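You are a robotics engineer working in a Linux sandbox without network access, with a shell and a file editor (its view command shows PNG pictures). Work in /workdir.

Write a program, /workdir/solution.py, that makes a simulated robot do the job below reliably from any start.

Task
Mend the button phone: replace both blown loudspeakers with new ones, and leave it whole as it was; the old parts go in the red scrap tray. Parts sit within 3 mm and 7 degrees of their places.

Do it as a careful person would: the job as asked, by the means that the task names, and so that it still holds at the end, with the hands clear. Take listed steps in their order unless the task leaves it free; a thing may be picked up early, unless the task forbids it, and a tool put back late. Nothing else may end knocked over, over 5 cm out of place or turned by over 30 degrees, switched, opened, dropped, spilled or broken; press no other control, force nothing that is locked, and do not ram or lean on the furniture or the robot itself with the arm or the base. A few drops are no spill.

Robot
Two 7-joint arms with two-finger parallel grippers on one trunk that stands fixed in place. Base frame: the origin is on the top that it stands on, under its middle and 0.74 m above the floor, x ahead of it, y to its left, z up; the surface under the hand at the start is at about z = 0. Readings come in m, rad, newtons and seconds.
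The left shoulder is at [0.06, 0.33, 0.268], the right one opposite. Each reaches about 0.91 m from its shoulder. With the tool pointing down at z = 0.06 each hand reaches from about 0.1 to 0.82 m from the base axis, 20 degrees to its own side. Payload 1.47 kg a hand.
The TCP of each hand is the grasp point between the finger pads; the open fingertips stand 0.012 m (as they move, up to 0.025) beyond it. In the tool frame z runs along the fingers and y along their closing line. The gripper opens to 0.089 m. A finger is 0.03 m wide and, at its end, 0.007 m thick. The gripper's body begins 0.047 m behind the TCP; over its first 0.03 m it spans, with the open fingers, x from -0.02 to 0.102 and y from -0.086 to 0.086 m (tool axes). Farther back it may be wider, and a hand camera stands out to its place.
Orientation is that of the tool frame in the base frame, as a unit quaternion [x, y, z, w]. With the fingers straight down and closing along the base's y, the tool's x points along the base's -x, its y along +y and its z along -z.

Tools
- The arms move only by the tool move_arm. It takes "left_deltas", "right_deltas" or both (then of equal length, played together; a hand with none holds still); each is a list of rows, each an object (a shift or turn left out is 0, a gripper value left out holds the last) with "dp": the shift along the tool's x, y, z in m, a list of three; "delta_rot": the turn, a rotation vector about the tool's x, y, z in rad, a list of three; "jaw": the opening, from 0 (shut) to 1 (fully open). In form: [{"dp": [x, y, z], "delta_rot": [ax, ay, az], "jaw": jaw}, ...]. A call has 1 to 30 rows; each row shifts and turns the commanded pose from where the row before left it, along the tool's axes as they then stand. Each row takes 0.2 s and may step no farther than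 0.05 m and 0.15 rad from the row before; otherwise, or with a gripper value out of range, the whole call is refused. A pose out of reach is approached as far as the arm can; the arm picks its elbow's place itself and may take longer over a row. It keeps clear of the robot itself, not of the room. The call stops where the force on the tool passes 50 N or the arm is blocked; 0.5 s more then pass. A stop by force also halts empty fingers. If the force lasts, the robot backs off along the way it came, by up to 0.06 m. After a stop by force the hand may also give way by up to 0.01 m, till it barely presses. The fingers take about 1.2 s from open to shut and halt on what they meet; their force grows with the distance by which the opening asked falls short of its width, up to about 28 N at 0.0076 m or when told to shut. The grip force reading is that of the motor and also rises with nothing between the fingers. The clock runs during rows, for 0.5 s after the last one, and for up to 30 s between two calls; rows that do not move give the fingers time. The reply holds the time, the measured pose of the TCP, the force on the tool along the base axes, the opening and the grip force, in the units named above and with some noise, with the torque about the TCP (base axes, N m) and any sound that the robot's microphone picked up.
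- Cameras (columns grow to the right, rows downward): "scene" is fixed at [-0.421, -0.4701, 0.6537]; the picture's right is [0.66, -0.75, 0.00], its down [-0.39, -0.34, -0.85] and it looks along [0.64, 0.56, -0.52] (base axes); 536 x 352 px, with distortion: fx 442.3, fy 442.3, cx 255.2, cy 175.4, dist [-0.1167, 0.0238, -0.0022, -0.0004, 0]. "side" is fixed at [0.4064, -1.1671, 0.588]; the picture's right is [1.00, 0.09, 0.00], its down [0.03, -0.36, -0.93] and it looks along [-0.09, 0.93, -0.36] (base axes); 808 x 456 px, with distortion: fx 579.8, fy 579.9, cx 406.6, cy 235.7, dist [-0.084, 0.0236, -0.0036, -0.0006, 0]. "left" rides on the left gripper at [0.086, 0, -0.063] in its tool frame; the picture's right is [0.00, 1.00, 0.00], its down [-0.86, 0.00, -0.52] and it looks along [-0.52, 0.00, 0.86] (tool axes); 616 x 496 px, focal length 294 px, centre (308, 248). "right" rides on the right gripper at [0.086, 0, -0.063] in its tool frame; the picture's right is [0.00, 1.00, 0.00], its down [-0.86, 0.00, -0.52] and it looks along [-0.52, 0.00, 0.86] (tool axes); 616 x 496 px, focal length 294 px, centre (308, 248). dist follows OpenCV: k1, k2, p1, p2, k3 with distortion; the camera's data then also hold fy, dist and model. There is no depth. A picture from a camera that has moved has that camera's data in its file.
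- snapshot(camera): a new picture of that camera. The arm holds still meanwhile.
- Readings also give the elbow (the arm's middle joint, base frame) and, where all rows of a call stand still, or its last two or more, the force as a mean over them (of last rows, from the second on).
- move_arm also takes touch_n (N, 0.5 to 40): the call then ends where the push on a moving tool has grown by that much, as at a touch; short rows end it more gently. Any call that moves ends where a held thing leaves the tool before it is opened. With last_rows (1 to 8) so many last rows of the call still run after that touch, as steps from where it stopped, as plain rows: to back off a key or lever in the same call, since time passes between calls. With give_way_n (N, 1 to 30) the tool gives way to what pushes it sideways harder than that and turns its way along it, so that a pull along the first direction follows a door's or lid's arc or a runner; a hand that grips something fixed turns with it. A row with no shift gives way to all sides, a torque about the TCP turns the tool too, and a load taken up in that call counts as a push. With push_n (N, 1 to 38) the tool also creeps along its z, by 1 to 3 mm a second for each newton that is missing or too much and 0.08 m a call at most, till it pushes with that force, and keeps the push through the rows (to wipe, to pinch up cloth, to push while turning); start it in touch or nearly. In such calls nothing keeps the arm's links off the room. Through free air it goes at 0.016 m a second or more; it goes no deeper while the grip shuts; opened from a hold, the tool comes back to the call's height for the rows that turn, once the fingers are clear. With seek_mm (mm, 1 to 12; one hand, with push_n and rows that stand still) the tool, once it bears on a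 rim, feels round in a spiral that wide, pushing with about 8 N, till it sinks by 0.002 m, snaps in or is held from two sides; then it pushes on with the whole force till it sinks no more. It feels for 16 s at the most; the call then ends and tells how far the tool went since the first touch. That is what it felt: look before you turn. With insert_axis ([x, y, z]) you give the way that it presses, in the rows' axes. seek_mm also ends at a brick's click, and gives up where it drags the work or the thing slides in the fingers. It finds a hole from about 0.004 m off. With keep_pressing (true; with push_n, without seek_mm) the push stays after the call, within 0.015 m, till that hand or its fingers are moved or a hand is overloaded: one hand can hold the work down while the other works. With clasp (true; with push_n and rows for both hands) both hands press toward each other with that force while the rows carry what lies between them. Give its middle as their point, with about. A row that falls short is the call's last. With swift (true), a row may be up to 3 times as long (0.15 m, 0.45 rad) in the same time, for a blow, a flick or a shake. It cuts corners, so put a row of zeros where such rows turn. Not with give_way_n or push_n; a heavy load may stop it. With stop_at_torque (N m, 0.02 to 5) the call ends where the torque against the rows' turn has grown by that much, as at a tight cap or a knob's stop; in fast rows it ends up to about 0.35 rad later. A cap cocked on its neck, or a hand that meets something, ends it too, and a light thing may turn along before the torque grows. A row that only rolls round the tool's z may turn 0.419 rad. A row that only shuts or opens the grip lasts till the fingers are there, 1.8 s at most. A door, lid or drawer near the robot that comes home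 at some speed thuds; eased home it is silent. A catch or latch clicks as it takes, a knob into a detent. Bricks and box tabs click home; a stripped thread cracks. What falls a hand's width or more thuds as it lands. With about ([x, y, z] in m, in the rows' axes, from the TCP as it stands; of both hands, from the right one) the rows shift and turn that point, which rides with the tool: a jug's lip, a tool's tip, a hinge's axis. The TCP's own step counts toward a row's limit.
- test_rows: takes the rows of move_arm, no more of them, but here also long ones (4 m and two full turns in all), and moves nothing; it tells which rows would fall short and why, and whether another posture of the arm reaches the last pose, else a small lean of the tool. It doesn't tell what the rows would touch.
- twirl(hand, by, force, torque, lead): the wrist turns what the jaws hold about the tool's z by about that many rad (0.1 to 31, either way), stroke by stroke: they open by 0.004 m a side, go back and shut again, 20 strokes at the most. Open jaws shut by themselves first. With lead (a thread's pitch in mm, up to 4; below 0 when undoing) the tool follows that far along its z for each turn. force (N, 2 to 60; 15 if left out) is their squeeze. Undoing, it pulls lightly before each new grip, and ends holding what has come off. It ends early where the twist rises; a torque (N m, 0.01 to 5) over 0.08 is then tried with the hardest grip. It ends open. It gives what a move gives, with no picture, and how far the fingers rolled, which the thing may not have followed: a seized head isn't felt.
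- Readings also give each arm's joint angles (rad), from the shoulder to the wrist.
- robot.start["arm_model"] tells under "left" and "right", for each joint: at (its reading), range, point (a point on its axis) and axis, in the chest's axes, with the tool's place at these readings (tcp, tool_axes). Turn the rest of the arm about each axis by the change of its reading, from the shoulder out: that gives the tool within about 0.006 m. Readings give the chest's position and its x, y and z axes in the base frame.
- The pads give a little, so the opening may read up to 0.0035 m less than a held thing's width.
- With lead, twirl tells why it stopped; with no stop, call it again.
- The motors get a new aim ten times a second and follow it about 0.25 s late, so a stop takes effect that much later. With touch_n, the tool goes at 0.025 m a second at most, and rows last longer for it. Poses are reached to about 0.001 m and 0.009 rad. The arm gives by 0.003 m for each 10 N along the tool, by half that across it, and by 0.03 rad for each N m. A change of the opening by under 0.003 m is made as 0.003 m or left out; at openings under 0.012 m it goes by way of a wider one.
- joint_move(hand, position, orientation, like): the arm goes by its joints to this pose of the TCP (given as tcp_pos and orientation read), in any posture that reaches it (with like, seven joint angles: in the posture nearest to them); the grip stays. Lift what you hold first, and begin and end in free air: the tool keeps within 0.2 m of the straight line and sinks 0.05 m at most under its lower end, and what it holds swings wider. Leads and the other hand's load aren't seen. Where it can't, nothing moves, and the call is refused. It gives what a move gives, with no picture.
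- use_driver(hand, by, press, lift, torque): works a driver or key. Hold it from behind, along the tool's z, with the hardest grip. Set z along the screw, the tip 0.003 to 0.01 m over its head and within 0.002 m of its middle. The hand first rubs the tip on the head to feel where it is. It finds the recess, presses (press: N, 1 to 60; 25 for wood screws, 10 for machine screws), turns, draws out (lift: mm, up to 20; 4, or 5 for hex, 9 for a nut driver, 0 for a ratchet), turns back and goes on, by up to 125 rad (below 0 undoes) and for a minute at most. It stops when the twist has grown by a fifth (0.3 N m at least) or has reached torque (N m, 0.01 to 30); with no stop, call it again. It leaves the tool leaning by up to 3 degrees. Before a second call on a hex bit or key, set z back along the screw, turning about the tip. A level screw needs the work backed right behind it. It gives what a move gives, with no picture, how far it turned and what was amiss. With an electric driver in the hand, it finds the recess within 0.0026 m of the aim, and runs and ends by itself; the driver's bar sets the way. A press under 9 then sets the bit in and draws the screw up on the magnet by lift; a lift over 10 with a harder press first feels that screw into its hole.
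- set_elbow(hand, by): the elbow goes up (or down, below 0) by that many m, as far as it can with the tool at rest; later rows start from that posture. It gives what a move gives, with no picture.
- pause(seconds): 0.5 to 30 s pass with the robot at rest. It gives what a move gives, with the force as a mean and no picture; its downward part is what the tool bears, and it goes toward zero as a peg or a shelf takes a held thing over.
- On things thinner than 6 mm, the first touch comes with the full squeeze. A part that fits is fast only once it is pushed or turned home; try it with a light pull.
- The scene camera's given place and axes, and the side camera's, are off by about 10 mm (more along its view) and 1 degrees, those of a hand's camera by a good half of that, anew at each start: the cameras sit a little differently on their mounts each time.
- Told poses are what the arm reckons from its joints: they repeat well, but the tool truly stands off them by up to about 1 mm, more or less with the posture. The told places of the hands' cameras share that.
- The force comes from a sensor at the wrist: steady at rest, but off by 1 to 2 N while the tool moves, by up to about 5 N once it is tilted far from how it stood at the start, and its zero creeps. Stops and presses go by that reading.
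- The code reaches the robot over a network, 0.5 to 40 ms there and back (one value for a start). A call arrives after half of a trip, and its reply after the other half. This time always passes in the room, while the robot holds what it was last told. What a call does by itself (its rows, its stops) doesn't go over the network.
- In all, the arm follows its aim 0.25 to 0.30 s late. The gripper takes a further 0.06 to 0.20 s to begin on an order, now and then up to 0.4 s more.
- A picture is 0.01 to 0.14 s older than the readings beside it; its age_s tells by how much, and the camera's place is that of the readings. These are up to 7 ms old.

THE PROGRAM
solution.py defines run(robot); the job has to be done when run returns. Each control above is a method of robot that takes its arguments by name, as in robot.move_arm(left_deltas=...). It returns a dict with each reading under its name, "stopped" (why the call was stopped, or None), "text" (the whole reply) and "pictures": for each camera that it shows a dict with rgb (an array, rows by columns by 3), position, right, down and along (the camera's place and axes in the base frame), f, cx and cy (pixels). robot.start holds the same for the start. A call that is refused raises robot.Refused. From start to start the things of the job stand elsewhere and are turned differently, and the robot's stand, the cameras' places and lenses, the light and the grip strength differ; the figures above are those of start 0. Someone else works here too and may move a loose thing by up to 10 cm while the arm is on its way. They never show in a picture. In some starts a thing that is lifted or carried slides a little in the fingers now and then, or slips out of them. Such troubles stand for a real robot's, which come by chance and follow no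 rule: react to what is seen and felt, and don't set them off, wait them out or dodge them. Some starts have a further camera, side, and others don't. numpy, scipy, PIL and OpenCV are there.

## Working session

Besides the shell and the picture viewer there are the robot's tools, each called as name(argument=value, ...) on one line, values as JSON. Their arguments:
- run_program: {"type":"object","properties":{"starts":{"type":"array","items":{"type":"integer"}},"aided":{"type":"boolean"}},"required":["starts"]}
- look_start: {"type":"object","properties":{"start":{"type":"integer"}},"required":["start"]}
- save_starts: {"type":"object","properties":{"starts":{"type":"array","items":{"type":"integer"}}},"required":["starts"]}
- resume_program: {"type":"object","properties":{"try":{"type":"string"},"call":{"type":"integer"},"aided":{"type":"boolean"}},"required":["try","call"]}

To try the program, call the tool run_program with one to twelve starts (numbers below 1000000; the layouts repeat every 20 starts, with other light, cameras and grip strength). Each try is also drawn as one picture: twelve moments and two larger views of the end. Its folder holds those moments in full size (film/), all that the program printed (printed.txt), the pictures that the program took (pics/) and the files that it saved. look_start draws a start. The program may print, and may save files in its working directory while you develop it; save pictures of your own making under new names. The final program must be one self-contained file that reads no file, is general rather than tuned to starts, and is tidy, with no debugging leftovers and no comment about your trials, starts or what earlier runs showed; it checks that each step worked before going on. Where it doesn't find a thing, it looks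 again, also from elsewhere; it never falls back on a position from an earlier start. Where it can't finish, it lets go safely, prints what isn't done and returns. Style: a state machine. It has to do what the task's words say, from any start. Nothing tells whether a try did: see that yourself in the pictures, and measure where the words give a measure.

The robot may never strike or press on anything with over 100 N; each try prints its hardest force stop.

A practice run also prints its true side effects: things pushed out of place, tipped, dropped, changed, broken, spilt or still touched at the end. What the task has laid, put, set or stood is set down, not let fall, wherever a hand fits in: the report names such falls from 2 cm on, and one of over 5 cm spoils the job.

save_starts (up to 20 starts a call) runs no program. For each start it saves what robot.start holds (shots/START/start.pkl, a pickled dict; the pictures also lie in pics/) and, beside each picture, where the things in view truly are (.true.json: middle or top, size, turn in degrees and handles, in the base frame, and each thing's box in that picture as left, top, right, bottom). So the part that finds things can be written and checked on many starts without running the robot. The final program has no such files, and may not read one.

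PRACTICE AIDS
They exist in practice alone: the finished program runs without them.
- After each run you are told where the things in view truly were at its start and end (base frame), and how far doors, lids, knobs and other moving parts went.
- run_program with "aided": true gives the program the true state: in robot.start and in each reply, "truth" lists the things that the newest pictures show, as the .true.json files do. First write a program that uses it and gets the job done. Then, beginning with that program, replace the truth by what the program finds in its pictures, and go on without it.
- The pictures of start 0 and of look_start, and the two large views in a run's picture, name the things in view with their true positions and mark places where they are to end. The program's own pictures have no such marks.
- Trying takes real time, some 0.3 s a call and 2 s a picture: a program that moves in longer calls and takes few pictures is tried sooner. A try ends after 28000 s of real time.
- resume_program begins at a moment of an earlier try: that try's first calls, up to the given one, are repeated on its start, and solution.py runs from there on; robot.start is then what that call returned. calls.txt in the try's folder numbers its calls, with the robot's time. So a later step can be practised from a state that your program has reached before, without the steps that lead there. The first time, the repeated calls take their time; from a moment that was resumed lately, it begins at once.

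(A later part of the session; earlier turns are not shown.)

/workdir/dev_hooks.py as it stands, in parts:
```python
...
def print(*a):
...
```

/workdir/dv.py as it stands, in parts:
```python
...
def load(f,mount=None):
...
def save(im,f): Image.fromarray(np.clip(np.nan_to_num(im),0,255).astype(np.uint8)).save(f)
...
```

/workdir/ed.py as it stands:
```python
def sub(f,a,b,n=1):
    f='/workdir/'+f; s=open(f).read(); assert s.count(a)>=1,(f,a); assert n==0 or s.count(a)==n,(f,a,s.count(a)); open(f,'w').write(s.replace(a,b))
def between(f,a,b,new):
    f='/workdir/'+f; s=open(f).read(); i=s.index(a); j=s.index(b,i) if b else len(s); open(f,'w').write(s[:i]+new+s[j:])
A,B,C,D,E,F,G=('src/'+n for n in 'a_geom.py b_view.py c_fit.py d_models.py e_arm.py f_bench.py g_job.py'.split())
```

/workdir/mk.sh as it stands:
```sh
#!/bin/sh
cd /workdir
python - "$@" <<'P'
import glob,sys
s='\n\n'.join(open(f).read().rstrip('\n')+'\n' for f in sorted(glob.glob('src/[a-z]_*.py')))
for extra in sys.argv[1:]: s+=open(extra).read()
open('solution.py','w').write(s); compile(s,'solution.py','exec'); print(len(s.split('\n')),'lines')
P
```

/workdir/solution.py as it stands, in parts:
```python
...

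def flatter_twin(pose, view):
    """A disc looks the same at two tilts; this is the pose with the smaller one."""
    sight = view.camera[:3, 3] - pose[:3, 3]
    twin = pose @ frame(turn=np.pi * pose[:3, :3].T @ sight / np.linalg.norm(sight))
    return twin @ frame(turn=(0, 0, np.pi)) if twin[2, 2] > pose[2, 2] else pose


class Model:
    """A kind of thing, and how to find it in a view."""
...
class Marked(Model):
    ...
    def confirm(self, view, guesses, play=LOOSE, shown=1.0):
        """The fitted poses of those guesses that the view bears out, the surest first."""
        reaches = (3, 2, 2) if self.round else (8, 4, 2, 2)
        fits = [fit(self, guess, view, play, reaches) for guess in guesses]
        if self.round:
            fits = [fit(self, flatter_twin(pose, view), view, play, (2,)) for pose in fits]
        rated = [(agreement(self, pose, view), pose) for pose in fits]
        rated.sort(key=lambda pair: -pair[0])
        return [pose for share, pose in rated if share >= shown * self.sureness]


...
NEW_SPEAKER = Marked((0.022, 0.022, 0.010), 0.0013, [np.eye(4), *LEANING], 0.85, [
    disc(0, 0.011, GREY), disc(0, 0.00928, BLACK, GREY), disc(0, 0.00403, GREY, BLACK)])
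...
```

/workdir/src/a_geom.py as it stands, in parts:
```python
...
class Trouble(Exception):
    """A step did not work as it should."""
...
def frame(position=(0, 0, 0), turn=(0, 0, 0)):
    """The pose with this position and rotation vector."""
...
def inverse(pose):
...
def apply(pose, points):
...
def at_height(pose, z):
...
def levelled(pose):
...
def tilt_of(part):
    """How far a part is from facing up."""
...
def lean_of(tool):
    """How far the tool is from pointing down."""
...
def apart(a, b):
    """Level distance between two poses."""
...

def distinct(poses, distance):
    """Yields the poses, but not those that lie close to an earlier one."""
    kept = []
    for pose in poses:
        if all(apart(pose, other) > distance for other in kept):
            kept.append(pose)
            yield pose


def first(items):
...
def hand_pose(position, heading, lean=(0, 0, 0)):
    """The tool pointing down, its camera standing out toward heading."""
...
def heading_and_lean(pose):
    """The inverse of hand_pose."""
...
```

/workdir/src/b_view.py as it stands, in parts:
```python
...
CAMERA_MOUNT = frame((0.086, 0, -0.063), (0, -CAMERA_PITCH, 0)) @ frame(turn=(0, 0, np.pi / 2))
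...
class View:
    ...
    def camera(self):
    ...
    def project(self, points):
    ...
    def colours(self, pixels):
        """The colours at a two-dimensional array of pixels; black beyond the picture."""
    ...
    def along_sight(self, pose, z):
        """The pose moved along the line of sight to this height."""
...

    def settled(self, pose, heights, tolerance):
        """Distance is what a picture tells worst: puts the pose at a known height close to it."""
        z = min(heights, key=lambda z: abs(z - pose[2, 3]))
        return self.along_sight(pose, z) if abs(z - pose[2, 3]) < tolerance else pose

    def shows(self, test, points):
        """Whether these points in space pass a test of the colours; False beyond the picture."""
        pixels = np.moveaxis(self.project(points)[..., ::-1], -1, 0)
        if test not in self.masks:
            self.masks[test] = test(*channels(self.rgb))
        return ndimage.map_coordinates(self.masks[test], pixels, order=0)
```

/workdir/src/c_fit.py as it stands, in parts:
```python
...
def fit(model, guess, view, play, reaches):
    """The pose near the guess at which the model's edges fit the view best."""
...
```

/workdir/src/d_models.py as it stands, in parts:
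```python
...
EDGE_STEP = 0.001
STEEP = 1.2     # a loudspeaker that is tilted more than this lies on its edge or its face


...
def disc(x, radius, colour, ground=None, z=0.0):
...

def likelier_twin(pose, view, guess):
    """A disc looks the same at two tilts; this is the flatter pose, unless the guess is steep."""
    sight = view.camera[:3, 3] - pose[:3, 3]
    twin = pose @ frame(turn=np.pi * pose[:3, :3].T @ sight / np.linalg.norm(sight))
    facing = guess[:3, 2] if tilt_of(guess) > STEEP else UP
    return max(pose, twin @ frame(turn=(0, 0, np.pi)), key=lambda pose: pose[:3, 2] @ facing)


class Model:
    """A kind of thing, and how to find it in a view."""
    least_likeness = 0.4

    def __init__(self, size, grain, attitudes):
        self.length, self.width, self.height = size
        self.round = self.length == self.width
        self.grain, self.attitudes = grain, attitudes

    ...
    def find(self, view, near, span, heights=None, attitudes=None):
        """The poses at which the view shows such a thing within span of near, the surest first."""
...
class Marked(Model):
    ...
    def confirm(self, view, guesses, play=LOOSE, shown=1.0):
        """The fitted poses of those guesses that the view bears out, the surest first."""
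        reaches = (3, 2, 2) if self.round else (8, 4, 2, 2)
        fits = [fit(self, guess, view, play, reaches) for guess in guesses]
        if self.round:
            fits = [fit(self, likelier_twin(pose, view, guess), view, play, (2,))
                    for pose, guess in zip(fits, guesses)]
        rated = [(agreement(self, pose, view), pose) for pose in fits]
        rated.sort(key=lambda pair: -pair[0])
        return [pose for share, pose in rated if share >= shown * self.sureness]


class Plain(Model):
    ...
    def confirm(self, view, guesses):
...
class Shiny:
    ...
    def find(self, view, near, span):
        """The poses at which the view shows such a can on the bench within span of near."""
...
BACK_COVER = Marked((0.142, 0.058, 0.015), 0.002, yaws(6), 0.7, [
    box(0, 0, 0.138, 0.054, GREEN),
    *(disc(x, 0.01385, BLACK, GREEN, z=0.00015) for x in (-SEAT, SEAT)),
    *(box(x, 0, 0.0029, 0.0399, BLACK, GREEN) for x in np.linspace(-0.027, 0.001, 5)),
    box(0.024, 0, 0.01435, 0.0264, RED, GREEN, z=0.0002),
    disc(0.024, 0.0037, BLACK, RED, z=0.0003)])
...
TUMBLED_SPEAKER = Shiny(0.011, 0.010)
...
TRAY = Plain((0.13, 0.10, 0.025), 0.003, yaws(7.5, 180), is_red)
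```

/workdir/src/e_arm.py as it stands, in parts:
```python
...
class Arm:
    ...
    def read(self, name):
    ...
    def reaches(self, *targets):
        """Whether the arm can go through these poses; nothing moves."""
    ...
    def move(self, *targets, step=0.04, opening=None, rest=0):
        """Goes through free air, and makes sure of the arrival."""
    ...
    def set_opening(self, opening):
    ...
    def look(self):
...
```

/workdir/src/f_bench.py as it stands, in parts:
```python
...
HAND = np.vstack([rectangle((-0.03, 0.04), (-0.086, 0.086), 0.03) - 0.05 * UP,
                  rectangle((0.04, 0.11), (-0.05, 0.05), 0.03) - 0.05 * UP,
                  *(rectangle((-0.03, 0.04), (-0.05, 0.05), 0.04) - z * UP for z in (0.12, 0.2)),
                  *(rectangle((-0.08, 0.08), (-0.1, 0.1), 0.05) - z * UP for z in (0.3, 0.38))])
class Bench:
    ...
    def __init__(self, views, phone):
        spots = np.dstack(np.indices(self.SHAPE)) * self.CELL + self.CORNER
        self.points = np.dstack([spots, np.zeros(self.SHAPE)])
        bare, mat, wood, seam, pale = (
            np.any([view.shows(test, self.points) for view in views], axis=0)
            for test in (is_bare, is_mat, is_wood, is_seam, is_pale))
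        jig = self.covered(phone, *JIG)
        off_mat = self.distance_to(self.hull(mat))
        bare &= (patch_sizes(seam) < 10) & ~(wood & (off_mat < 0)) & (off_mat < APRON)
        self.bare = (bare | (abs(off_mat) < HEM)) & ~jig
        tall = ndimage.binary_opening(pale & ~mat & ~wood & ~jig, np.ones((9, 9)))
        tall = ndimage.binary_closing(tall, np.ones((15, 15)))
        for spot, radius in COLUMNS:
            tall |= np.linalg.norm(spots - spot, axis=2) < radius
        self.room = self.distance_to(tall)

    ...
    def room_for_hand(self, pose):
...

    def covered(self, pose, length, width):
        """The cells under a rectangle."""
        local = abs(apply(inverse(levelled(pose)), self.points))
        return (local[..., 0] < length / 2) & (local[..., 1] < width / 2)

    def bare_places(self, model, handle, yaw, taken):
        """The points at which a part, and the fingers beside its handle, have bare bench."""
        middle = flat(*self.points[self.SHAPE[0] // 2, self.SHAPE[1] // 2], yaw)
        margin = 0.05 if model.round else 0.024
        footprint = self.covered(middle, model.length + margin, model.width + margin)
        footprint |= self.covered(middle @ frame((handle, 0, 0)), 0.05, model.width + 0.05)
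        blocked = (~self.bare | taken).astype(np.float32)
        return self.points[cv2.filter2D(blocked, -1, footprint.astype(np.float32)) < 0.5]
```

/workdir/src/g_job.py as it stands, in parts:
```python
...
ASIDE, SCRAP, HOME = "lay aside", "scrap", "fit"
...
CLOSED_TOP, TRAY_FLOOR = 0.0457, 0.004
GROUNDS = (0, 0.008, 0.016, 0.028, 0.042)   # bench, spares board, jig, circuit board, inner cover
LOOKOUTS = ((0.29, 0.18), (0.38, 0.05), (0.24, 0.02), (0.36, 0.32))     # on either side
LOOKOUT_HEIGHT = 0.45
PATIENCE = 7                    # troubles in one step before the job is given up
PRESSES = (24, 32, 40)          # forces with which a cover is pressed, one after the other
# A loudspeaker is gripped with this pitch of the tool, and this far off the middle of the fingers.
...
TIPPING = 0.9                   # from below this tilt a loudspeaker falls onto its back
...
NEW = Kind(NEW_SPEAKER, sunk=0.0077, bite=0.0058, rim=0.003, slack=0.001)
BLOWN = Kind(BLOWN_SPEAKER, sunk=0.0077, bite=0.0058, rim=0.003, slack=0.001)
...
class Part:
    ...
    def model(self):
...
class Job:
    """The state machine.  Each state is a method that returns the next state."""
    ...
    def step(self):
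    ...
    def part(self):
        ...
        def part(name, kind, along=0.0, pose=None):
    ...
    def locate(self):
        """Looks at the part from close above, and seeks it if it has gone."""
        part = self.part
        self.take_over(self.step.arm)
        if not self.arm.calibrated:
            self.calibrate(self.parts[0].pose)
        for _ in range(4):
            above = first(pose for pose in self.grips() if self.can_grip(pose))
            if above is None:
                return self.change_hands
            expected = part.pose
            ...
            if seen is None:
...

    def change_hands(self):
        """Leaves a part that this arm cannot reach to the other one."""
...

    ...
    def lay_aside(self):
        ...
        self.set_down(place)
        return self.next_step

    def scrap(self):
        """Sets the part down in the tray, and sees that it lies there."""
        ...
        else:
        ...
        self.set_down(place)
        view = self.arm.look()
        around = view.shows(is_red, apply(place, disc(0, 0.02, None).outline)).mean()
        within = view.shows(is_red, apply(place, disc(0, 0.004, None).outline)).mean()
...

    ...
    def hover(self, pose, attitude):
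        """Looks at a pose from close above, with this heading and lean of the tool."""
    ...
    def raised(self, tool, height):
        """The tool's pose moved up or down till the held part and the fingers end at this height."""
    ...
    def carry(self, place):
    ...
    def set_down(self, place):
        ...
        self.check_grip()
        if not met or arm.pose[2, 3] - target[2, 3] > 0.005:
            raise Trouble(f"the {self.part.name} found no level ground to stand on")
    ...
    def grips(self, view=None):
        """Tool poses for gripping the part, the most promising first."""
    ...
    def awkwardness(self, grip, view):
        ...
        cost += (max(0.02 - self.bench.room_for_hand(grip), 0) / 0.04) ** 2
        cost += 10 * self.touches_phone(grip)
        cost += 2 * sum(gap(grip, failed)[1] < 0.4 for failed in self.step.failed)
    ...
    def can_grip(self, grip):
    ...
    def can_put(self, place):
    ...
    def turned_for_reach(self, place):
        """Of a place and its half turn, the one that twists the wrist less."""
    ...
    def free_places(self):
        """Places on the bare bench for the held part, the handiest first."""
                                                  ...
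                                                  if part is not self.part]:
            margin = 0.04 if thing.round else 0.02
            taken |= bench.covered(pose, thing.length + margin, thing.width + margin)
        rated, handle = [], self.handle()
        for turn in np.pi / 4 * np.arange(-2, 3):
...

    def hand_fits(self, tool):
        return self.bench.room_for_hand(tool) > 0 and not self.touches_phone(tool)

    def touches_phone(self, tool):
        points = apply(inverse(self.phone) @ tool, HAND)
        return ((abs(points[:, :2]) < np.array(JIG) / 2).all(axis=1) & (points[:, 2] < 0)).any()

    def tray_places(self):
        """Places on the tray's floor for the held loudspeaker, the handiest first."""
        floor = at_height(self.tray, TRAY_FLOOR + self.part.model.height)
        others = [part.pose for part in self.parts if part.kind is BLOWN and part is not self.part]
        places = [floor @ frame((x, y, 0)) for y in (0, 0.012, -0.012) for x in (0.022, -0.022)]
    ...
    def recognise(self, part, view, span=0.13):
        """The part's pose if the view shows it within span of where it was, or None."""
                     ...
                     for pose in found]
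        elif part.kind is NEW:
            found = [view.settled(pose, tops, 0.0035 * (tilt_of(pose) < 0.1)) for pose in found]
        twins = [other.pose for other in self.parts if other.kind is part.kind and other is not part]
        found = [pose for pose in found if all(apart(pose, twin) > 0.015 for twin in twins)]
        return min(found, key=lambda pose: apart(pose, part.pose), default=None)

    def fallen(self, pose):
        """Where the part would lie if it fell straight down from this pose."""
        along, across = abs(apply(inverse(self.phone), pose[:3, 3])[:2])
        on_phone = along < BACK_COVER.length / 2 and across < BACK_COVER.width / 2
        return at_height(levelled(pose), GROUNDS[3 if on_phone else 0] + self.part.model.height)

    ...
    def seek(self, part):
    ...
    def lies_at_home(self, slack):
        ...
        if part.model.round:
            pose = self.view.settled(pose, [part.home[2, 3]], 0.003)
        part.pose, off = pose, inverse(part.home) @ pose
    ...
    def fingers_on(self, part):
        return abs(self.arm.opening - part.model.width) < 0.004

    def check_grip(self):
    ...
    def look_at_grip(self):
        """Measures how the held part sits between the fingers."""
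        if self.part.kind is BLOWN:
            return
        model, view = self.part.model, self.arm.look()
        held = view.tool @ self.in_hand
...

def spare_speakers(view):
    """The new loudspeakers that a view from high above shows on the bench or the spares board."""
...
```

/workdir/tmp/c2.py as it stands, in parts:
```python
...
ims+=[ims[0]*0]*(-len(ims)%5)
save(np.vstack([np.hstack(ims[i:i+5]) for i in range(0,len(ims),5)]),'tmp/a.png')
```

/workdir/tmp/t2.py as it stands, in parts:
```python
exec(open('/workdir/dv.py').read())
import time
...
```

```bash
cd /workdir && tail -12 runs/022_start15/log.txt; grep calibrate runs/022_start15/log.txt; tail -5 runs/022_start15/printed.txt; ls runs/022_start15/film
```

```text
    calibrate (array([274.9, 159.5,  44.5,   0. ,   0. , -89.9]), array([-1.8,  0.6,  3.6, -0.6,  0.4, -0.3]))
40s locate new loudspeaker left
      look v011 [([0.205, -0.085, 0.013], -148.0, 0), ([0.13, -0.007, 0.013], -97.0, 0)]
    recognise (array([129.7,  -7.9,  18. ,  -0.2,  -0.3,  -0. ]), '', '')
44s locate new loudspeaker left
      look v012 [([0.205, -0.085, 0.013], -148.0, 0), ([0.13, -0.007, 0.013], -97.0, 0)]
    recognise (array([129.5,  -7.5,  18. ,   0. ,  -0.6,  -0. ]), '', '')
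47s grip new loudspeaker left
       51.0 {'touch_n': 4}   [140.1 -13.3  37.2] [0.5, -0.1, -0.2] 0.0336
place [324.  -48.   10.    0.    0.  -89.9] (np.float64(1.15), np.float64(1.7305683693114644))
      look v013 [([0.205, -0.084, 0.013], -148.0, 0), ([0.324, -0.048, 0.059], -177.0, 80)]
       63.3 {'touch_n': 4} row 9 (left hand): the arm was blocked (forearm on something outside); the commanded pose is now the measured one  [324.6 -26.4  51.1] [0.2, 0.0, -0.8] 0.022
    calibrate (array([274.9, 159.5,  44.5,   0. ,   0. , -89.9]), array([-1.8,  0.6,  3.6, -0.6,  0.4, -0.3]))
  File "solution.py", line 1455, in g
    r=f(self,*a,**k)
  File "solution.py", line 1135, in set_down
    raise Trouble(f"the {self.part.name} found no level ground to stand on")
<run_path>.Trouble: the new loudspeaker found no level ground to stand on
00_0s.png
01_12s.png
02_18s.png
03_25s.png
04_33s.png
05_39s.png
06_39s.png
07_44s.png
08_51s.png
09_56s.png
10_63s.png
11_63s.png
```

View /workdir/runs/022_start15/film/11_63s.png

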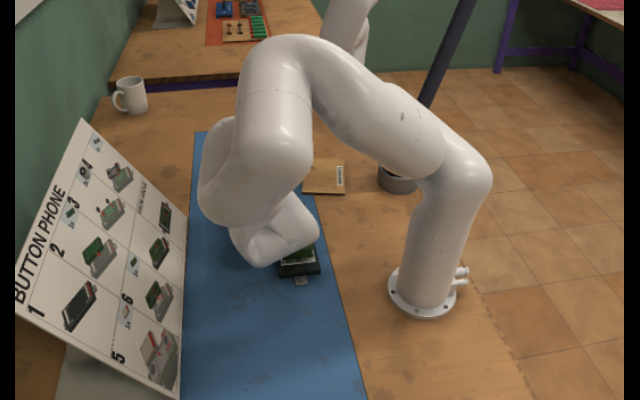

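```bash
cd /workdir && python - <<'E'
from ed import *
between(D,'def likelier_twin','class Model:','''def flatter_twin(pose, view):
    """A disc looks the same at two tilts; this is the pose with the smaller one."""
    sight = view.camera[:3, 3] - pose[:3, 3]
    twin = pose @ frame(turn=np.pi * pose[:3, :3].T @ sight / np.linalg.norm(sight))
    return min(pose, twin @ frame(turn=(0, 0, np.pi)), key=tilt_of)


''')
sub(D,"STEEP = 1.2     # a loudspeaker that is tilted more than this lies on its edge or its face\n","")
sub(D,'''            fits = [fit(self, likelier_twin(pose, view, guess), view, play, (2,))
                    for pose, guess in zip(fits, guesses)]
''','''            fits = [fit(self, flatter_twin(pose, view), view, play, (2,)) for pose in fits]
''')
between(G,'        for _ in range(4):\n            above = first','    def change_hands','''        for _ in range(6):
            above = first(pose for pose in self.grips() if self.can_grip(pose))
            if above is None:
                return self.change_hands
            expected = part.pose
            self.hover(expected, heading_and_lean(above))
            seen = self.recognise(part, self.view)
            if seen is None:
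                self.step.failed.append(above)
                part.pose = self.seek(part)
                continue
            part.pose = seen
            if self.step.goal == SCRAP and lies_in_tray(self.view, seen):
                return self.next_step
            if apart(seen, expected) < 0.025 and seen[:3, 2] @ expected[:3, 2] > 0.95:
                return self.grip
        raise Trouble(f"the {part.name} is not where it seemed to be")

''')
between(G,'        view = self.arm.look()\n        around =','        return self.next_step\n\n    def insert','''        if not lies_in_tray(self.arm.look(), place):
            raise Trouble(f"the {self.part.name} does not lie in the tray")
''')
sub(G,'def spare_speakers','''def lies_in_tray(view, pose):
    """Whether the view shows something at this pose, with the tray's red around it."""
    within, around = (view.shows(is_red, apply(pose, disc(0, radius, None).outline)).mean()
                      for radius in (0.004, 0.02))
    return within < 0.7 and around > 0.5


def spare_speakers''')
between(G,'        elif part.kind is NEW:\n            found = [view.settled','        twins = [','''        elif part.kind is NEW:
            found = [view.settled(pose, tops, 0.0035 * (tilt_of(pose) < 0.1)) for pose in found]
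            if self.step.troubles:
                tumbled = [pose for pose in TUMBLED_SPEAKER.find(view, part.pose, span)
                           if not within(self.phone, JIG, pose[:3, 3])]     # its bolts look alike
                found = list(distinct(tumbled + found, 0.015))
''')
between(G,'        along, across = abs(apply(inverse(self.phone)','        return at_height(levelled(pose), GROUNDS','''        on_phone = within(self.phone, BACK_COVER.size, pose[:3, 3])
''')
sub(D,'''        self.length, self.width, self.height = size
''','''        self.length, self.width, self.height = self.size = size
''')
sub(A,'''def distinct(''','''def within(pose, size, points, margin=0.0):
    """Whether the points lie over or under a rectangle of this size about the pose."""
    local = apply(inverse(levelled(pose)), points)[..., :2]
    return (abs(local) < np.array(size[:2]) / 2 + margin).all(axis=-1)


def distinct(''')
between(F,'    def covered','    def bare_places','')
sub(F,"jig = self.covered(phone, *JIG)","jig = within(phone, JIG, self.points)")
sub(F,'''        margin = 0.05 if model.round else 0.024
        footprint = self.covered(middle, model.length + margin, model.width + margin)
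        footprint |= self.covered(middle @ frame((handle, 0, 0)), 0.05, model.width + 0.05)
''','''        footprint = within(middle, model.size, self.points, 0.025 if model.round else 0.012)
        footprint |= within(middle @ frame((handle, 0, 0)), (0, model.width), self.points, 0.025)
''')
sub(G,'''            margin = 0.04 if thing.round else 0.02
            taken |= bench.covered(pose, thing.length + margin, thing.width + margin)
''','''            taken |= within(pose, thing.size, bench.points, 0.02 if thing.round else 0.01)
''')
between(G,'    def hand_fits','    def tray_places','''    def hand_fits(self, tool):
        return self.bench.room_for_hand(tool) > 0 and not self.comes_down_on_things(tool)

    def comes_down_on_things(self, tool):
        """Whether a leaning hand, or the wrist behind it, would meet the phone or the tray."""
        points, margin = apply(tool, HAND), 0.1 * np.sin(lean_of(tool)) ** 2
        return any(within(pose, size, points[points[:, 2] < top + margin], margin / 2).any()
                   for pose, size, top in ((self.phone, JIG, CLOSED_TOP),
                                           (self.tray, TRAY.size, TRAY.height)))

''')
sub(G,"10 * self.touches_phone(grip)","10 * self.comes_down_on_things(grip)")
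sub(G,'''        return abs(self.arm.opening - part.model.width) < 0.004
''','''        thinnest = part.model.height if part.kind is BLOWN else part.model.width
        return thinnest - 0.004 < self.arm.opening < part.model.width + 0.004
''')
sub(G,"if not met or arm.pose[2, 3] - target[2, 3] > 0.005:","if not met or arm.pose[2, 3] - target[2, 3] > (0.01 if self.part.model.round else 0.005):")
sub(G,"        if self.part.kind is BLOWN:\n            return\n","        if self.part.kind is BLOWN or lean_of(self.in_hand) > TIPPING:\n            return\n")
E
grep -n "covered\|touches_phone" src/*.py dev_hooks.py
cat > tmp/t3.py <<'E'
exec(open('/workdir/dv.py').read())
import time
np.set_printoptions(suppress=True,precision=2,linewidth=200)
JIG=(.25,.09); t0=time.time(); n=0
# false alarms and hits of the tumbled model over all saved empty-handed views
for f in sorted(glob.glob('runs/01[89]_start*/v*.pkl')+glob.glob('runs/02[012]_start*/v*.pkl')):
    v=load(f); d=v.d
    if d['in_hand'] is not None or d['phone'] is None or d['ppose'] is None or d['part']!='new loudspeaker': continue
    T=[t for t in d['truth'] or [] if t['name']=='new loudspeaker' and t['tilt']>60]
    P=[p for p in TUMBLED_SPEAKER.find(v,d['ppose'],.25 if v.tool[2,3]>.15 else .13) if not within(d['phone'],JIG,p[:3,3])]; n+=1
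    hit=[p for p in P if any(np.linalg.norm(p[:2,3]-t['centre'][:2])<.012 for t in T)]
    if len(P)!=len(hit) or len(hit)!=len(T): print(f[5:-4],round(v.tool[2,3],2),[(t['centre'],t['tilt']) for t in d['truth'] or [] if t['name']=='new loudspeaker'],[(p[:3,3]*1e3,p[:3,2]) for p in P])
print(n,(time.time()-t0)/n)
E
python tmp/t3.py
```

```text
021_start0/v013 0.09 [([0.442, 0.127, 0.005], 0), ([0.397, 0.078, 0.005], 0)] [(array([398.88,  78.22,   0.  ]), array([ 0., -0., -1.]))]
021_start0/v020 0.09 [([0.411, -0.014, 0.005], 0), ([0.397, 0.078, 0.005], 0)] [(array([398.32,  76.95,   0.  ]), array([ 0., -0., -1.]))]
021_start0/v023 0.09 [([0.411, -0.014, 0.005], 0), ([0.397, 0.078, 0.005], 0)] [(array([398.49,  76.8 ,   0.  ]), array([ 0., -0., -1.]))]
022_start0/v020 0.09 [] [(array([408.65,   8.46,   0.  ]), array([ 0., -0., -1.]))]
022_start11/v020 0.09 [] [(array([432.7 , 209.77,   0.  ]), array([ 0., -0., -1.]))]
259 0.05296923571111613
```

```bash
cd /workdir && cat > tmp/c3.py <<'E'
exec(open('/workdir/dv.py').read())
def crop(f,p,h=50,k=3):
    v=load(f); c=v.project(np.array(p)).astype(int); im=np.pad(v.rgb,((h,h),(h,h),(0,0)))[c[1]:c[1]+2*h,c[0]:c[0]+2*h]
    return cv2.resize(im,None,fx=k,fy=k,interpolation=cv2.INTER_CUBIC)
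r='runs/021_start0/v%03d.pkl'
a=[crop(r%i,(.397,.078,.011)) for i in (11,13,20,23)]
save(np.hstack(a),'tmp/a.png')
for i in (13,20,23):
    v=load(r%i); print([np.round(p[:3,3],3) for p in NEW_SPEAKER.find(v,frame((.397,.078,.01)),.03)])
E
python tmp/c3.py
```

```text
[array([0.395, 0.078, 0.006])]
[array([0.395, 0.083, 0.005])]
[array([0.395, 0.084, 0.005])]
```

View /workdir/tmp/a.png

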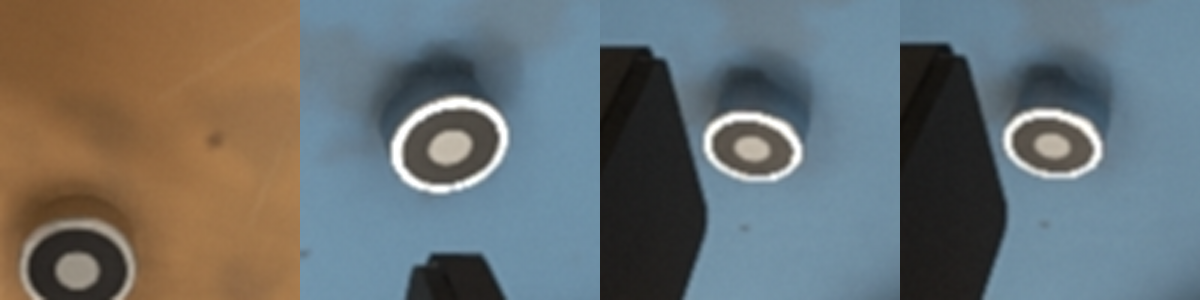

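```bash
cd /workdir && cat > tmp/t4.py <<'E'
exec(open('/workdir/dv.py').read())
np.set_printoptions(suppress=True,precision=2,linewidth=200)
rows=[]
for f in sorted(glob.glob('runs/01[6-9]_start*/v*.pkl')+glob.glob('runs/02[012]_start*/v*.pkl')):
    try: v=load(f)
    except Exception: continue
    d=v.d
    if v.tool[2,3]>.15 or d.get('phone') is None or np.allclose(v.mount,CAMERA_MOUNT): continue
    for t in d.get('truth') or []:
        if t['name']!='new loudspeaker' or t['tilt']>2: continue
        c=np.array(t['centre'])+(0,0,.005)
        if np.linalg.norm(c-v.camera[:3,3])>.22: continue
        if d['in_hand'] is not None and np.linalg.norm(c-v.tool[:3,3])<.04: hand=1
        else: hand=0
        P=NEW_SPEAKER.confirm(v,[frame(c)])
        if not P: 
            P=NEW_SPEAKER.find(v,frame(c),.01,attitudes=[np.eye(4)])
        if not P: continue
        p=P[0]
        col=lambda r:np.median(v.colours(v.project(apply(p,disc(0,r,None).outline))[None])[0,:,1])
        dist=np.linalg.norm(p[:3,3]-v.camera[:3,3]); q=v.along_sight(p,c[2]); true=np.linalg.norm(q[:3,3]-v.camera[:3,3])
        rows.append((col(.0101),col(.0066),col(.002),100*(dist/true-1),1e3*(p[2,3]-c[2]),true*1e3,np.degrees(tilt_of(p)),hand,f[5:-4]))
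import pickle; pickle.dump(rows,open('tmp/glare.pkl','wb'))
R=np.array([r[:8] for r in rows]); print(len(R))
for lo,hi in ((0,100),(100,130),(130,160),(160,190),(190,220),(220,240),(240,256)):
    m=(R[:,0]>=lo)&(R[:,0]<hi)
    if m.any(): print(lo,hi,m.sum(),R[m].mean(0),'sd',R[m,3].std().round(2),'zrange',R[m,4].min().round(1),R[m,4].max().round(1))
for r in sorted(rows,key=lambda r:-r[0])[:22]: print(np.array(r[:8]),r[8])
E
python tmp/t4.py
```

```text
321
0 100 58 [ 83.09  25.4   89.86  -0.37   0.28 137.8    0.55   0.67] sd 0.78 zrange -2.2 1.7
100 130 123 [113.    35.32 135.95   0.27  -0.39 169.96   0.7    0.  ] sd 0.81 zrange -3.8 1.9
130 160 37 [144.32  43.91 146.84   0.43  -0.67 160.13   1.04   0.  ] sd 1.05 zrange -3.6 1.9
160 190 38 [176.23  50.59 151.22   0.93  -1.29 171.42   1.1    0.  ] sd 1.08 zrange -4.8 1.7
190 220 22 [201.79  55.19 156.62   0.97  -1.3  163.26   0.86   0.  ] sd 0.99 zrange -4.3 2.0
220 240 18 [229.7   68.05 166.86   1.63  -2.2  173.24   0.98   0.  ] sd 1.02 zrange -5.3 -0.1
240 256 25 [248.94  67.55 161.75   1.15  -1.62 175.57   1.01   0.  ] sd 0.87 zrange -3.7 0.4
[255.    60.26 142.4   -0.07   0.11 182.61   0.83   0.  ] 017_start7/v017
[255.    70.02 158.97  -0.11   0.15 157.16   1.07   0.  ] 020_start11/v016
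[255.    66.02 161.57   0.51  -0.8  179.78   1.39   0.  ] 021_start11/v017
[255.    68.47 158.49   1.13  -1.81 178.82   0.72   0.  ] 022_start11/v019
[254.41  65.25 152.56   0.47  -0.61 158.2    1.04   0.  ] 022_start11/v018
[254.38  63.16 149.76   0.38  -0.6  176.54   1.28   0.  ] 020_start11/v018
[253.94  67.97 173.06   0.45  -0.6  144.98   0.94   0.  ] 022_start0/v016
[253.5   72.   177.16   0.91  -1.22 152.37   0.65   0.  ] 020_start0/v015
[252.73  74.52 166.88   1.27  -1.99 183.98   0.99   0.  ] 018_start8/v013
[252.25  62.48 164.28   0.9   -1.45 186.62   1.07   0.  ] 021_start11/v020
[249.61  60.45 142.72  -0.3    0.4  181.57   1.34   0.  ] 020_start11/v027
[249.49  76.2  185.25   2.78  -3.73 177.36   1.1    0.  ] 021_start0/v013
[248.69  68.97 177.74   1.71  -2.28 156.92   0.57   0.  ] 020_start0/v017
[248.37  57.22 137.56   0.3   -0.38 176.01   1.1    0.  ] 021_start11/v019
[247.97  53.66 139.94   0.07  -0.1  171.23   1.14   0.  ] 020_start11/v020
[247.69  63.91 159.39   1.67  -2.17 197.54   1.18   0.  ] 022_start11/v016
[246.74  71.52 159.87   1.3   -2.02 184.21   0.86   0.  ] 018_start8/v015
[245.5   71.18 159.17   1.4   -2.24 187.17   0.71   0.  ] 018_start8/v011
[244.44  73.07 177.99   2.61  -3.51 177.75   1.12   0.  ] 021_start0/v016
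[244.22  76.97 185.22   1.72  -2.31 157.41   0.69   0.  ] 021_start0/v034
[244.15  72.68 163.9    1.68  -2.26 158.02   0.88   0.  ] 020_start0/v040
[242.84  67.   159.94   1.66  -2.53 183.84   0.76   0.  ] 018_start8/v017
```

```bash
cd /workdir && python - <<'E'
from ed import *
between(B,'    def settled','    def shows','''    def settled(self, pose, heights, tolerance, glare=0.0):
        """Distance is what a picture tells worst: puts the pose at a known height close to it.

        Glare makes a shiny thing look lower than it is, by about so much.
        """
        z = min(heights, key=lambda z: abs(z - glare - pose[2, 3]))
        return self.along_sight(pose, z) if abs(z - glare - pose[2, 3]) < tolerance else pose

''')
sub(G,"found = [view.settled(pose, tops, 0.0035 * (tilt_of(pose) < 0.1)) for pose in found]","found = [view.settled(pose, tops, 0.005 * (tilt_of(pose) < 0.1), GLARE) for pose in found]")
sub(G,"self.view.settled(pose, [part.home[2, 3]], 0.003)","self.view.settled(pose, [part.home[2, 3]], 0.004, GLARE)")
sub(G,"LOOKOUT_HEIGHT = 0.45\n","LOOKOUT_HEIGHT = 0.45\nGLARE = 0.0013\n")
sub(G,"                found = list(distinct(tumbled + found, 0.015))\n","""                on_edge_first = sorted(found + tumbled, key=lambda pose: abs(pose[2, 2]) > 0.5)
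                found = list(distinct(on_edge_first, 0.015))
""")
E
cat > exp2.py <<'E'

# ---- experiment: let a part go in the air (a made-up slip), then carry on with the job
DROPS={}
_deliver=Job.deliver
def _drop(self):
    key=(self.step.goal,self.part.name); todo=DROPS.get(key)
    if not todo: return _deliver(self)
    where,pitch=todo.pop(0); arm=self.arm
    if where=='free':
        place=first(p for p in self.free_places()[2:] if self.can_put(p)); self.carry(place)
    elif where=='home': self.carry(self.turned_for_reach(self.part.home) if self.part.model.round else self.part.home)
    if pitch:
        t=self.raised(hand_pose(arm.aim[:3,3],heading_and_lean(arm.aim)[0],(0,pitch,0)),.04)
        if arm.reaches(t): arm.move(t,rest=1)
    print('DROP',key,where,pitch); a=arm.aim
    arm.set_opening(arm.opening+.008); arm.set_opening(0); self.check_grip(); raise Trouble('still held')
Job.deliver=_drop
def _plan_for(k):
    N,Bl='new loudspeaker','blown loudspeaker'
    return [{(SCRAP,Bl):[('free',1.0),('here',0)],(HOME,N):[('free',1.1),('home',0),('free',.9)]},
            {(ASIDE,'battery'):[('here',0)],(HOME,'inner cover'):[('home',0)],(HOME,'battery'):[('home',0)],(HOME,'back cover'):[('home',0)]},
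            {(ASIDE,'inner cover'):[('here',0)],(ASIDE,'back cover'):[('free',.3)],(HOME,'battery'):[('free',.4)],(HOME,'inner cover'):[('free',.4)],(SCRAP,Bl):[('free',1.1)]}][k]
E
cat > tmp/k0.py <<'E'
DROPS.update(_plan_for(0))
E
./mk.sh dev_hooks.py exp2.py tmp/k0.py
```

```text
1612 lines
```

run_program(starts=[9,10,12], aided=true)

```text
start 9: the program ran to its end; ended at 476 s after 381 calls; force stops 0; side effects: none; picture: runs/023_start9/film.png
truly, at the start (base frame, m): new loudspeaker middle [0.153, 0.15, 0.005], turned -142.0 degrees; new loudspeaker middle [0.187, -0.095, 0.013], turned -140.0 degrees; button phone body middle [0.275, 0.16, 0.024], turned -90.0 degrees; green back cover middle [0.275, 0.16, 0.038], turned -90.0 degrees; red scrap tray top [0.275, -0.225, 0.004], turned -90.0 degrees; button phone leaflet middle [0.548, 0.24, 0.133], turned -73.0 degrees; spares board middle [0.175, -0.025, 0.004], turned -99.0 degrees; red scrap tray middle [0.275, -0.225, 0.013], turned -90.0 degrees
truly, at the end (base frame, m): new loudspeaker middle [0.275, 0.208, 0.033], turned -124.0 degrees; new loudspeaker middle [0.275, 0.111, 0.033], turned 56.0 degrees; button phone body middle [0.275, 0.16, 0.024], turned -90.0 degrees; green back cover middle [0.275, 0.16, 0.038], turned -90.0 degrees; blown loudspeaker middle [0.281, -0.25, 0.009], turned -90.0 degrees; blown loudspeaker middle [0.278, -0.207, 0.015], turned -179.0 degrees; red scrap tray top [0.275, -0.225, 0.004], turned -90.0 degrees; button phone leaflet middle [0.548, 0.24, 0.133], turned -73.0 degrees; spares board middle [0.175, -0.025, 0.004], turned -99.0 degrees; mug middle [0.69, -0.46, 0.048], turned 50.0 degrees
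real 1726s; done 12; ['trouble: the blown loudspeaker has slipped out', 'trouble: the blown loudspeaker has slipped out', 'trouble: the new loudspeaker has slipped out', 'trouble: the new loudspeaker has slipped out', 'trouble: the new loudspeaker has slipped out', 'trouble: the new loudspeaker sits badly between the fingers', 'trouble: the new loudspeaker sits badly between the fingers', 'trouble: the inner cover is not home']

start 10: the program ran to its end; ended at 416 s after 346 calls; force stops 0; side effects: none; picture: runs/023_start10/film.png
truly, at the start (base frame, m): new loudspeaker middle [0.186, 0.137, 0.005], turned -75.0 degrees; new loudspeaker middle [0.151, 0.094, 0.005], turned 78.0 degrees; button phone body middle [0.275, 0.16, 0.024], turned -90.0 degrees; green back cover middle [0.275, 0.16, 0.038], turned -90.0 degrees; red scrap tray top [0.275, -0.225, 0.004], turned -90.0 degrees; button phone leaflet middle [0.511, 0.062, 0.133], turned -97.0 degrees; spares board middle [0.275, -0.06, 0.004], turned -90.0 degrees; red scrap tray middle [0.275, -0.225, 0.013], turned -90.0 degrees
truly, at the end (base frame, m): new loudspeaker middle [0.18, -0.059, 0.005], turned 11.0 degrees; new loudspeaker middle [0.151, 0.094, 0.005], turned 78.0 degrees; thick phone battery middle [0.172, 0.02, 0.006], turned -90.0 degrees; button phone body middle [0.275, 0.16, 0.024], turned -90.0 degrees; grey inner cover middle [0.264, 0.448, 0.007], turned -90.0 degrees; green back cover middle [0.365, 0.348, 0.008], turned -91.0 degrees; red scrap tray top [0.275, -0.225, 0.004], turned -90.0 degrees; spares board middle [0.275, -0.06, 0.004], turned -90.0 degrees; red scrap tray middle [0.275, -0.225, 0.013], turned -90.0 degrees; button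 phone leaflet middle [0.511, 0.062, 0.133], turned -97.0 degrees
real 1502s; done 7; ['trouble: the blown loudspeaker has slipped out', 'trouble: the blown loudspeaker has slipped out', 'trouble: the new loudspeaker has slipped out', 'trouble: the new loudspeaker has slipped out', 'trouble: the new loudspeaker has slipped out', 'trouble: the fingers missed the new loudspeaker', 'trouble: the fingers missed the new loudspeaker', 'trouble: the new loudspeaker does not go into its place', 'trouble: the new loudspeaker does not go into its place', 'trouble: the fingers missed the new loudspeaker', 'NOT DONE: fit the new loudspeaker', 'NOT DONE: fit the new loudspeaker']

start 12: the program ran to its end; ended at 408 s after 310 calls; force stops 0; side effects: none; picture: runs/023_start12/film.png
truly, at the start (base frame, m): new loudspeaker middle [0.361, 0.014, 0.005], turned 125.0 degrees; new loudspeaker middle [0.154, 0.052, 0.005], turned 47.0 degrees; button phone body middle [0.275, 0.16, 0.024], turned -90.0 degrees; green back cover middle [0.275, 0.16, 0.038], turned -90.0 degrees; red scrap tray top [0.275, -0.225, 0.004], turned -90.0 degrees; button phone leaflet middle [0.516, 0.041, 0.133], turned -98.0 degrees; spares board middle [0.275, -0.06, 0.004], turned -90.0 degrees; red scrap tray middle [0.275, -0.225, 0.013], turned -90.0 degrees
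truly, at the end (base frame, m): new loudspeaker middle [0.275, 0.209, 0.033], turned -141.0 degrees; new loudspeaker middle [0.275, 0.11, 0.033], turned -103.0 degrees; button phone body middle [0.275, 0.16, 0.024], turned -90.0 degrees; green back cover middle [0.275, 0.16, 0.038], turned -90.0 degrees; blown loudspeaker middle [0.286, -0.248, 0.009], turned -89.0 degrees; blown loudspeaker middle [0.284, -0.202, 0.009], turned -103.0 degrees; red scrap tray top [0.275, -0.225, 0.004], turned -90.0 degrees; button phone leaflet middle [0.516, 0.041, 0.133], turned -98.0 degrees; spares board middle [0.275, -0.06, 0.004], turned -90.0 degrees; mug middle [0.69, -0.46, 0.048], turned 50.0 degrees
real 1476s; done 10; ['trouble: the blown loudspeaker has slipped out', 'trouble: the blown loudspeaker has slipped out', 'trouble: the fingers missed the new loudspeaker', 'trouble: the new loudspeaker has slipped out', 'trouble: the new loudspeaker has slipped out', 'trouble: the new loudspeaker has slipped out']
```

```bash
cd /workdir && cat > sl.sh <<'E'
#!/bin/sh
# short log: sl.sh run from_pattern [lines]
sed -n "/$2/,\$p" runs/$1/log.txt | grep -v "touch_n" | sed -e 's/array(//g; s/loudspeaker//; s/  */ /g; s/\[ /[/g' | cut -c1-170 | head -${3:-80}
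E
chmod +x sl.sh; ./sl.sh 023_start10 "DROP ('fit" 130
```

```text
DROP ('fit', 'new ') free 1.1
trouble: the new has slipped out
214s recover new left
215s locate new left
 look v026 [([0.156, -0.118, 0.005], -159.0, 180), ([0.151, 0.094, 0.005], 78.0, 0)]
 recognise ([156.5, -117.8, 0. , 180. , 0. , 0. ]), '', '')
 no reach left [156.5 -129.9 28.7] -90 0.25
 look v027 [([0.156, -0.118, 0.005], -159.0, 180), ([0.151, 0.094, 0.005], 78.0, 0)]
 recognise ([157.2, -117.4, 0. , 180. , 0. , 0. ]), '', '')
224s grip new left
 detour [[165.9, -125.9, 76.3]), [268.2, 21.4, 76.3]), [274.9, 131.9, 76.3]), [274.9, 131.9, 75.8])]
DROP ('fit', 'new ') home 0
trouble: the new has slipped out
241s recover new left
242s locate new left
 look v028 [([0.3, 0.017, 0.009], -26.0, 31), ([0.151, 0.094, 0.005], 78.0, 0)]
 recognise ([300.5, 20.3, 16.5, -31.2, -4.7, -8.1]), '', '')
 no reach left [300.5 17.6 35.6] 90 0.0
 no reach left [300.4 11.3 36.1] 90 0.25
 look v029 [([0.3, 0.017, 0.009], -26.0, 31), ([0.151, 0.094, 0.005], 78.0, 0)]
 recognise ([301.5, 19.2, 15.9, -29.9, -4.1, -8.5]), '', '')
250s grip new left
DROP ('fit', 'new ') free 0.9
trouble: the new has slipped out
264s recover new left
265s locate new left
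 look v030 [([0.143, -0.088, 0.005], -19.0, 0), ([0.151, 0.094, 0.005], 78.0, 0)]
 recognise ([143.4, -91.9, 18. , -0.7, -0.2, 0. ]), '', '')
269s grip new left
trouble: the fingers missed the new 
276s recover new left
277s locate new left
 look v031 [([0.143, -0.088, 0.005], -19.0, 0), ([0.151, 0.094, 0.005], 78.0, 0)]
 recognise ([141.6, -92.8, 18. , -0.4, -0.2, -0.4]), '', '')
280s grip new left
trouble: the fingers missed the new 
286s recover new left
287s locate new left
 look v032 [([0.143, -0.088, 0.005], -19.0, 0), ([0.151, 0.094, 0.005], 78.0, 0)]
 recognise ([144.5, -88.1, 10. , -0.1, -0.1, -0.8]), '', '')
290s grip new left
297s insert new left
 look v033 [([0.275, 0.11, 0.054], 46.0, 0), ([0.151, 0.094, 0.005], 78.0, 0)]
 look_at_grip [1.7 0.2 -17.7 0. -0.7 -0. ]
 off home [-0.1 -0.1 5. -0.2 -0.2 0.2]
 off home [-0.1 0. 5. 0.2 0.2 0.2]
 off home [1.1 0.4 2.4 0.2 0.2 0.3]
 off home [-0.1 0.3 4.9 -0.2 -0.2 -0.3]
 look v034 [([0.274, 0.113, 0.036], 46.0, 1), ([0.151, 0.094, 0.005], 78.0, 0)]
 look_at_grip [1.7 0.2 -17.7 -0.1 -0.9 -0. ]
 off home [-0.1 0.4 4.8 -0.4 0.3 -0.2]
 off home [-0.1 -0.8 5. 0.1 -0. 0.3]
 off home [1.7 0.6 2.2 0.1 -0. -0.2]
 off home [-1.7 -0.8 4.7 -0.3 0.2 -0.2]
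 look v035 [([0.273, 0.114, 0.036], 46.0, 1), ([0.151, 0.094, 0.005], 78.0, 0)]
 look_at_grip [1.7 0.2 -17.7 -0.1 -0.9 0. ]
 off home [1.1 1.5 3.9 0. -0.1 0.2]
 off home [-0.2 -1.1 4.8 0. -0.1 -0.2]
 off home [1.4 -1.2 4.9 0. -0.1 0.2]
 off home [-1.4 1.1 4.9 0. -0.1 -0.2]
trouble: the new does not go into its place
333s recover new left
334s lay_aside new left
 look v036 [([0.275, 0.325, 0.052], 46.0, 1), ([0.151, 0.094, 0.005], 78.0, 0)]
 look_at_grip [1.6 0.2 -17.7 -0.2 -0.6 0. ]
 set_down [276. 324. 10. 0. 0. -90.2]
done: lay aside the new 
346s locate new left
 look v037 [([0.275, 0.324, 0.005], 46.0, 0), ([0.151, 0.094, 0.005], 78.0, 0)]
 recognise ([275.1, 325.4, 10. , 0.6, -0.8, -90.2]), '', '')
348s grip new left
355s insert new left
 look v038 [([0.275, 0.111, 0.053], 12.0, 1), ([0.151, 0.094, 0.005], 78.0, 0)]
 look_at_grip [1.9 0.2 -16.8 0. -1. -0. ]
 off home [-0.3 0.2 4.9 -0. -0.1 -0. ]
 off home [0.2 -0.5 4.9 -0. -0.1 -0. ]
 off home [1.1 0.7 2.4 -0. -0.1 -0. ]
 off home [-1.1 -0.1 5. 0.3 0.2 0.1]
 look v039 [([0.274, 0.114, 0.036], 12.0, 1), ([0.151, 0.094, 0.005], 78.0, 0)]
 look_at_grip [1.9 0.2 -16.8 0. -1. -0. ]
 off home [0.9 0.9 3.7 -0.2 -0.2 -0. ]
 off home [-0.3 -0.8 5.1 0.2 0.3 0.1]
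 off home [1.7 -0.2 4.3 -0.2 -0.2 -0. ]
 off home [-1.1 -0.2 5. 0.2 0.3 -0. ]
 look v040 [([0.274, 0.114, 0.036], 12.0, 1), ([0.151, 0.094, 0.005], 78.0, 0)]
 look_at_grip [1.9 0.3 -16.8 -0.1 -0.8 0. ]
 off home [0.9 1.3 2.3 -0.2 -0.1 0. ]
 off home [-1.1 -1. 4.9 -0.2 -0.1 0. ]
 off home [1.4 -0.3 4.4 0.2 0.4 0.1]
 off home [-0.6 0.6 5. -0.1 -0.2 0. ]
trouble: the new does not go into its place
393s recover new left
394s lay_aside new left
 look v041 [([0.178, -0.058, 0.051], 12.0, 0), ([0.151, 0.094, 0.005], 78.0, 0)]
 look_at_grip [1.6 0.2 -16.8 0.1 1.2 -0. ]
 set_down [180. -60. 10. 0. 0. -90.2]
done: lay aside the new 
405s locate new left
 look v042 [([0.18, -0.059, 0.005], 11.0, 0), ([0.151, 0.094, 0.005], 78.0, 0)]
 recognise ([183. , -63.1, 18. , 0.8, -0.8, -90.2]), '', '')
408s grip new left
trouble: the fingers missed the new 
414s give_up new left
NOT DONE: fit the new 
NOT DONE: fit the new 
NOT DONE: fit the inner cover
NOT DONE: fit the battery
NOT DONE: fit the back cover
414s withdraw new left
```

```bash
cd /workdir && grep -h "calibrate" runs/023*/log.txt; grep -h -B1 -A1 "look_at_grip" runs/023_start{9,12}/log.txt | grep -A1 -B1 " -[12][0-9]\.[0-9] " | cut -c1-150 | head -40; cat > tmp/c3.py <<'E'
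exec(open('/workdir/dv.py').read())
np.set_printoptions(suppress=True,precision=2,linewidth=200)
def crop(f,h=40,k=5):
    v=load(f); t=min((t for t in v.d['truth'] if t['name']=='new loudspeaker'),key=lambda t:np.linalg.norm(t['centre']-v.tool[:3,3])); p=np.array(t['centre'])+(0,0,.005)
    q=NEW_SPEAKER.confirm(v,[frame(p)])[0]; print(f,p*1e3,(q[:3,3]-p)*1e3,(v.along_sight(q,p[2])[:3,3]-p)*1e3,v.d['pic']['f'])
    c=v.project(p).astype(int); im=np.pad(v.rgb,((h,h),(h,h),(0,0)))[c[1]:c[1]+2*h,c[0]:c[0]+2*h]
    return cv2.resize(im,None,fx=k,fy=k,interpolation=cv2.INTER_NEAREST)
r='runs/023_start10/v%03d.pkl'
a=[crop(r%i) for i in (30,32,33,37)]
save(np.hstack(a),'tmp/a.png')
E
python tmp/c3.py
```

```text
    calibrate (array([275. , 160.3,  46.2,   0. ,   0. , -90.2]), array([-5.1, -4.6,  4. ,  0.1, -0.1,  0.4]))
    calibrate (array([275.5, 159.5,  46.5,   0. ,   0. , -90.3]), array([-1.4,  0.5,  1.5, -0.5, -0.2,  0.8]))
    calibrate (array([275. , 160.3,  45.5,   0. ,   0. , -89.9]), array([ 1.2,  1.7,  1.1,  0. , -0.5, -0.1]))
      look v012 [([0.372, 0.176, 0.055], -90.0, 0)]
    look_at_grip [  0.4  -0.1 -10.8   0.1   0.1   0. ]
       56.0 {'touch_n': 4}   [372.5 176.4  29.2] [0.0, 0.0, -0.1] 0.058
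--
      look v014 [([0.368, 0.047, 0.054], -90.0, 0)]
    look_at_grip [ -0.3  -0.2 -17.9   0.4   0.6   0.2]
       75.6 {'touch_n': 4}   [369.2  47.9  32.6] [-0.1, -0.4, -0.5] 0.0428
--
272s lay_aside new loudspeaker left
    look_at_grip [   4.6   -0.   -22.5 -127.4    0.  -180. ]
       282.6 {'touch_n': 4}   [419.8 -36.1  31.7] [0.6, -0.5, 0.1] 0.0221
--
      look v034 [([0.153, 0.15, 0.005], -142.0, 0), ([0.275, 0.11, 0.054], 57.0, 0)]
    look_at_grip [ -0.6  -0.  -19.9  -0.1  -0.5   0. ]
       309.2 {'touch_n': 3.0} row 8 (left hand): touch  [274.9 110.6  57.9] [-0.1, -0.4, 0.3] 0.0216
--
      look v037 [([0.172, 0.111, 0.056], -130.0, 15), ([0.275, 0.111, 0.033], 56.0, 0)]
    look_at_grip [ -1.4  -0.  -21.4  -0.1 -14.5  -0. ]
       332.2 {'touch_n': 4}   [172.  111.3  38.2] [-0.5, -0.4, 0.0] 0.0221
--
      look v039 [([0.275, 0.209, 0.053], -124.0, 1), ([0.275, 0.111, 0.033], 56.0, 0)]
    look_at_grip [ -0.   -0.1 -19.9   0.1   0.4  -0. ]
       351.6 {'touch_n': 3.0} row 8 (left hand): touch  [275.  209.2  58.4] [-0.6, -0.1, 0.2] 0.0216
--
      look v042 [([0.274, 0.16, 0.054], -90.0, 0)]
    look_at_grip [  48.2    0.   -15.6    0.2   -0.5 -179.9]
       377.1 {'touch_n': 3.0} row 15 (left hand): touch  [275.5 111.4  58.3] [-0.5, -0.3, 0.5] 0.0508
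--
      look v046 [([0.275, 0.16, 0.055], -90.0, 0)]
    look_at_grip [-48.4  -0.  -14.2  -0.2   0.5  -0.1]
       410.3 {'touch_n': 3.0} row 14 (left hand): touch  [274.7 112.1  57.9] [-0.8, 0.0, 0.2] 0.0512
--
      look v050 [([0.275, 0.161, 0.053], -90.0, 0)]
    look_at_grip [  0.2  -0.  -17.1   0.4   0.1  -0.1]
       440.3 {'touch_n': 3.0} row 16 (left hand): touch  [275.6 160.2  58.5] [-0.6, 0.2, 0.5] 0.0428
--
      look v053 [([0.275, 0.16, 0.056], -90.0, 0)]
    look_at_grip [  0.3  -0.  -11.1  -0.2  -0.4   0.1]
       461.3 {'touch_n': 3.0} row 14 (left hand): touch  [274.8 160.1  58.1] [-0.1, -0.2, 0.8] 0.058
--
runs/023_start10/v030.pkl [143. -88.  10.] [ 0.3  -1.4   3.02] [0.24 0.12 0.  ] 293.5
runs/023_start10/v032.pkl [143. -88.  10.] [ 0.26 -1.03  2.22] [ 1.46 -0.11  0.  ] 293.5Traceback (most recent call last):
  File "/workdir/tmp/c3.py", line 9, in <module>
    a=[crop(r%i) for i in (30,32,33,37)]
       ~~~~^^^^^
  File "/workdir/tmp/c3.py", line 5, in crop
    q=NEW_SPEAKER.confirm(v,[frame(p)])[0]; print(f,p*1e3,(q[:3,3]-p)*1e3,(v.along_sight(q,p[2])[:3,3]-p)*1e3,v.d['pic']['f'])
      ~~~~~~~~~~~~~~~~~~~~~~~~~~~~~~~~~^^^
IndexError: list index out of range
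```

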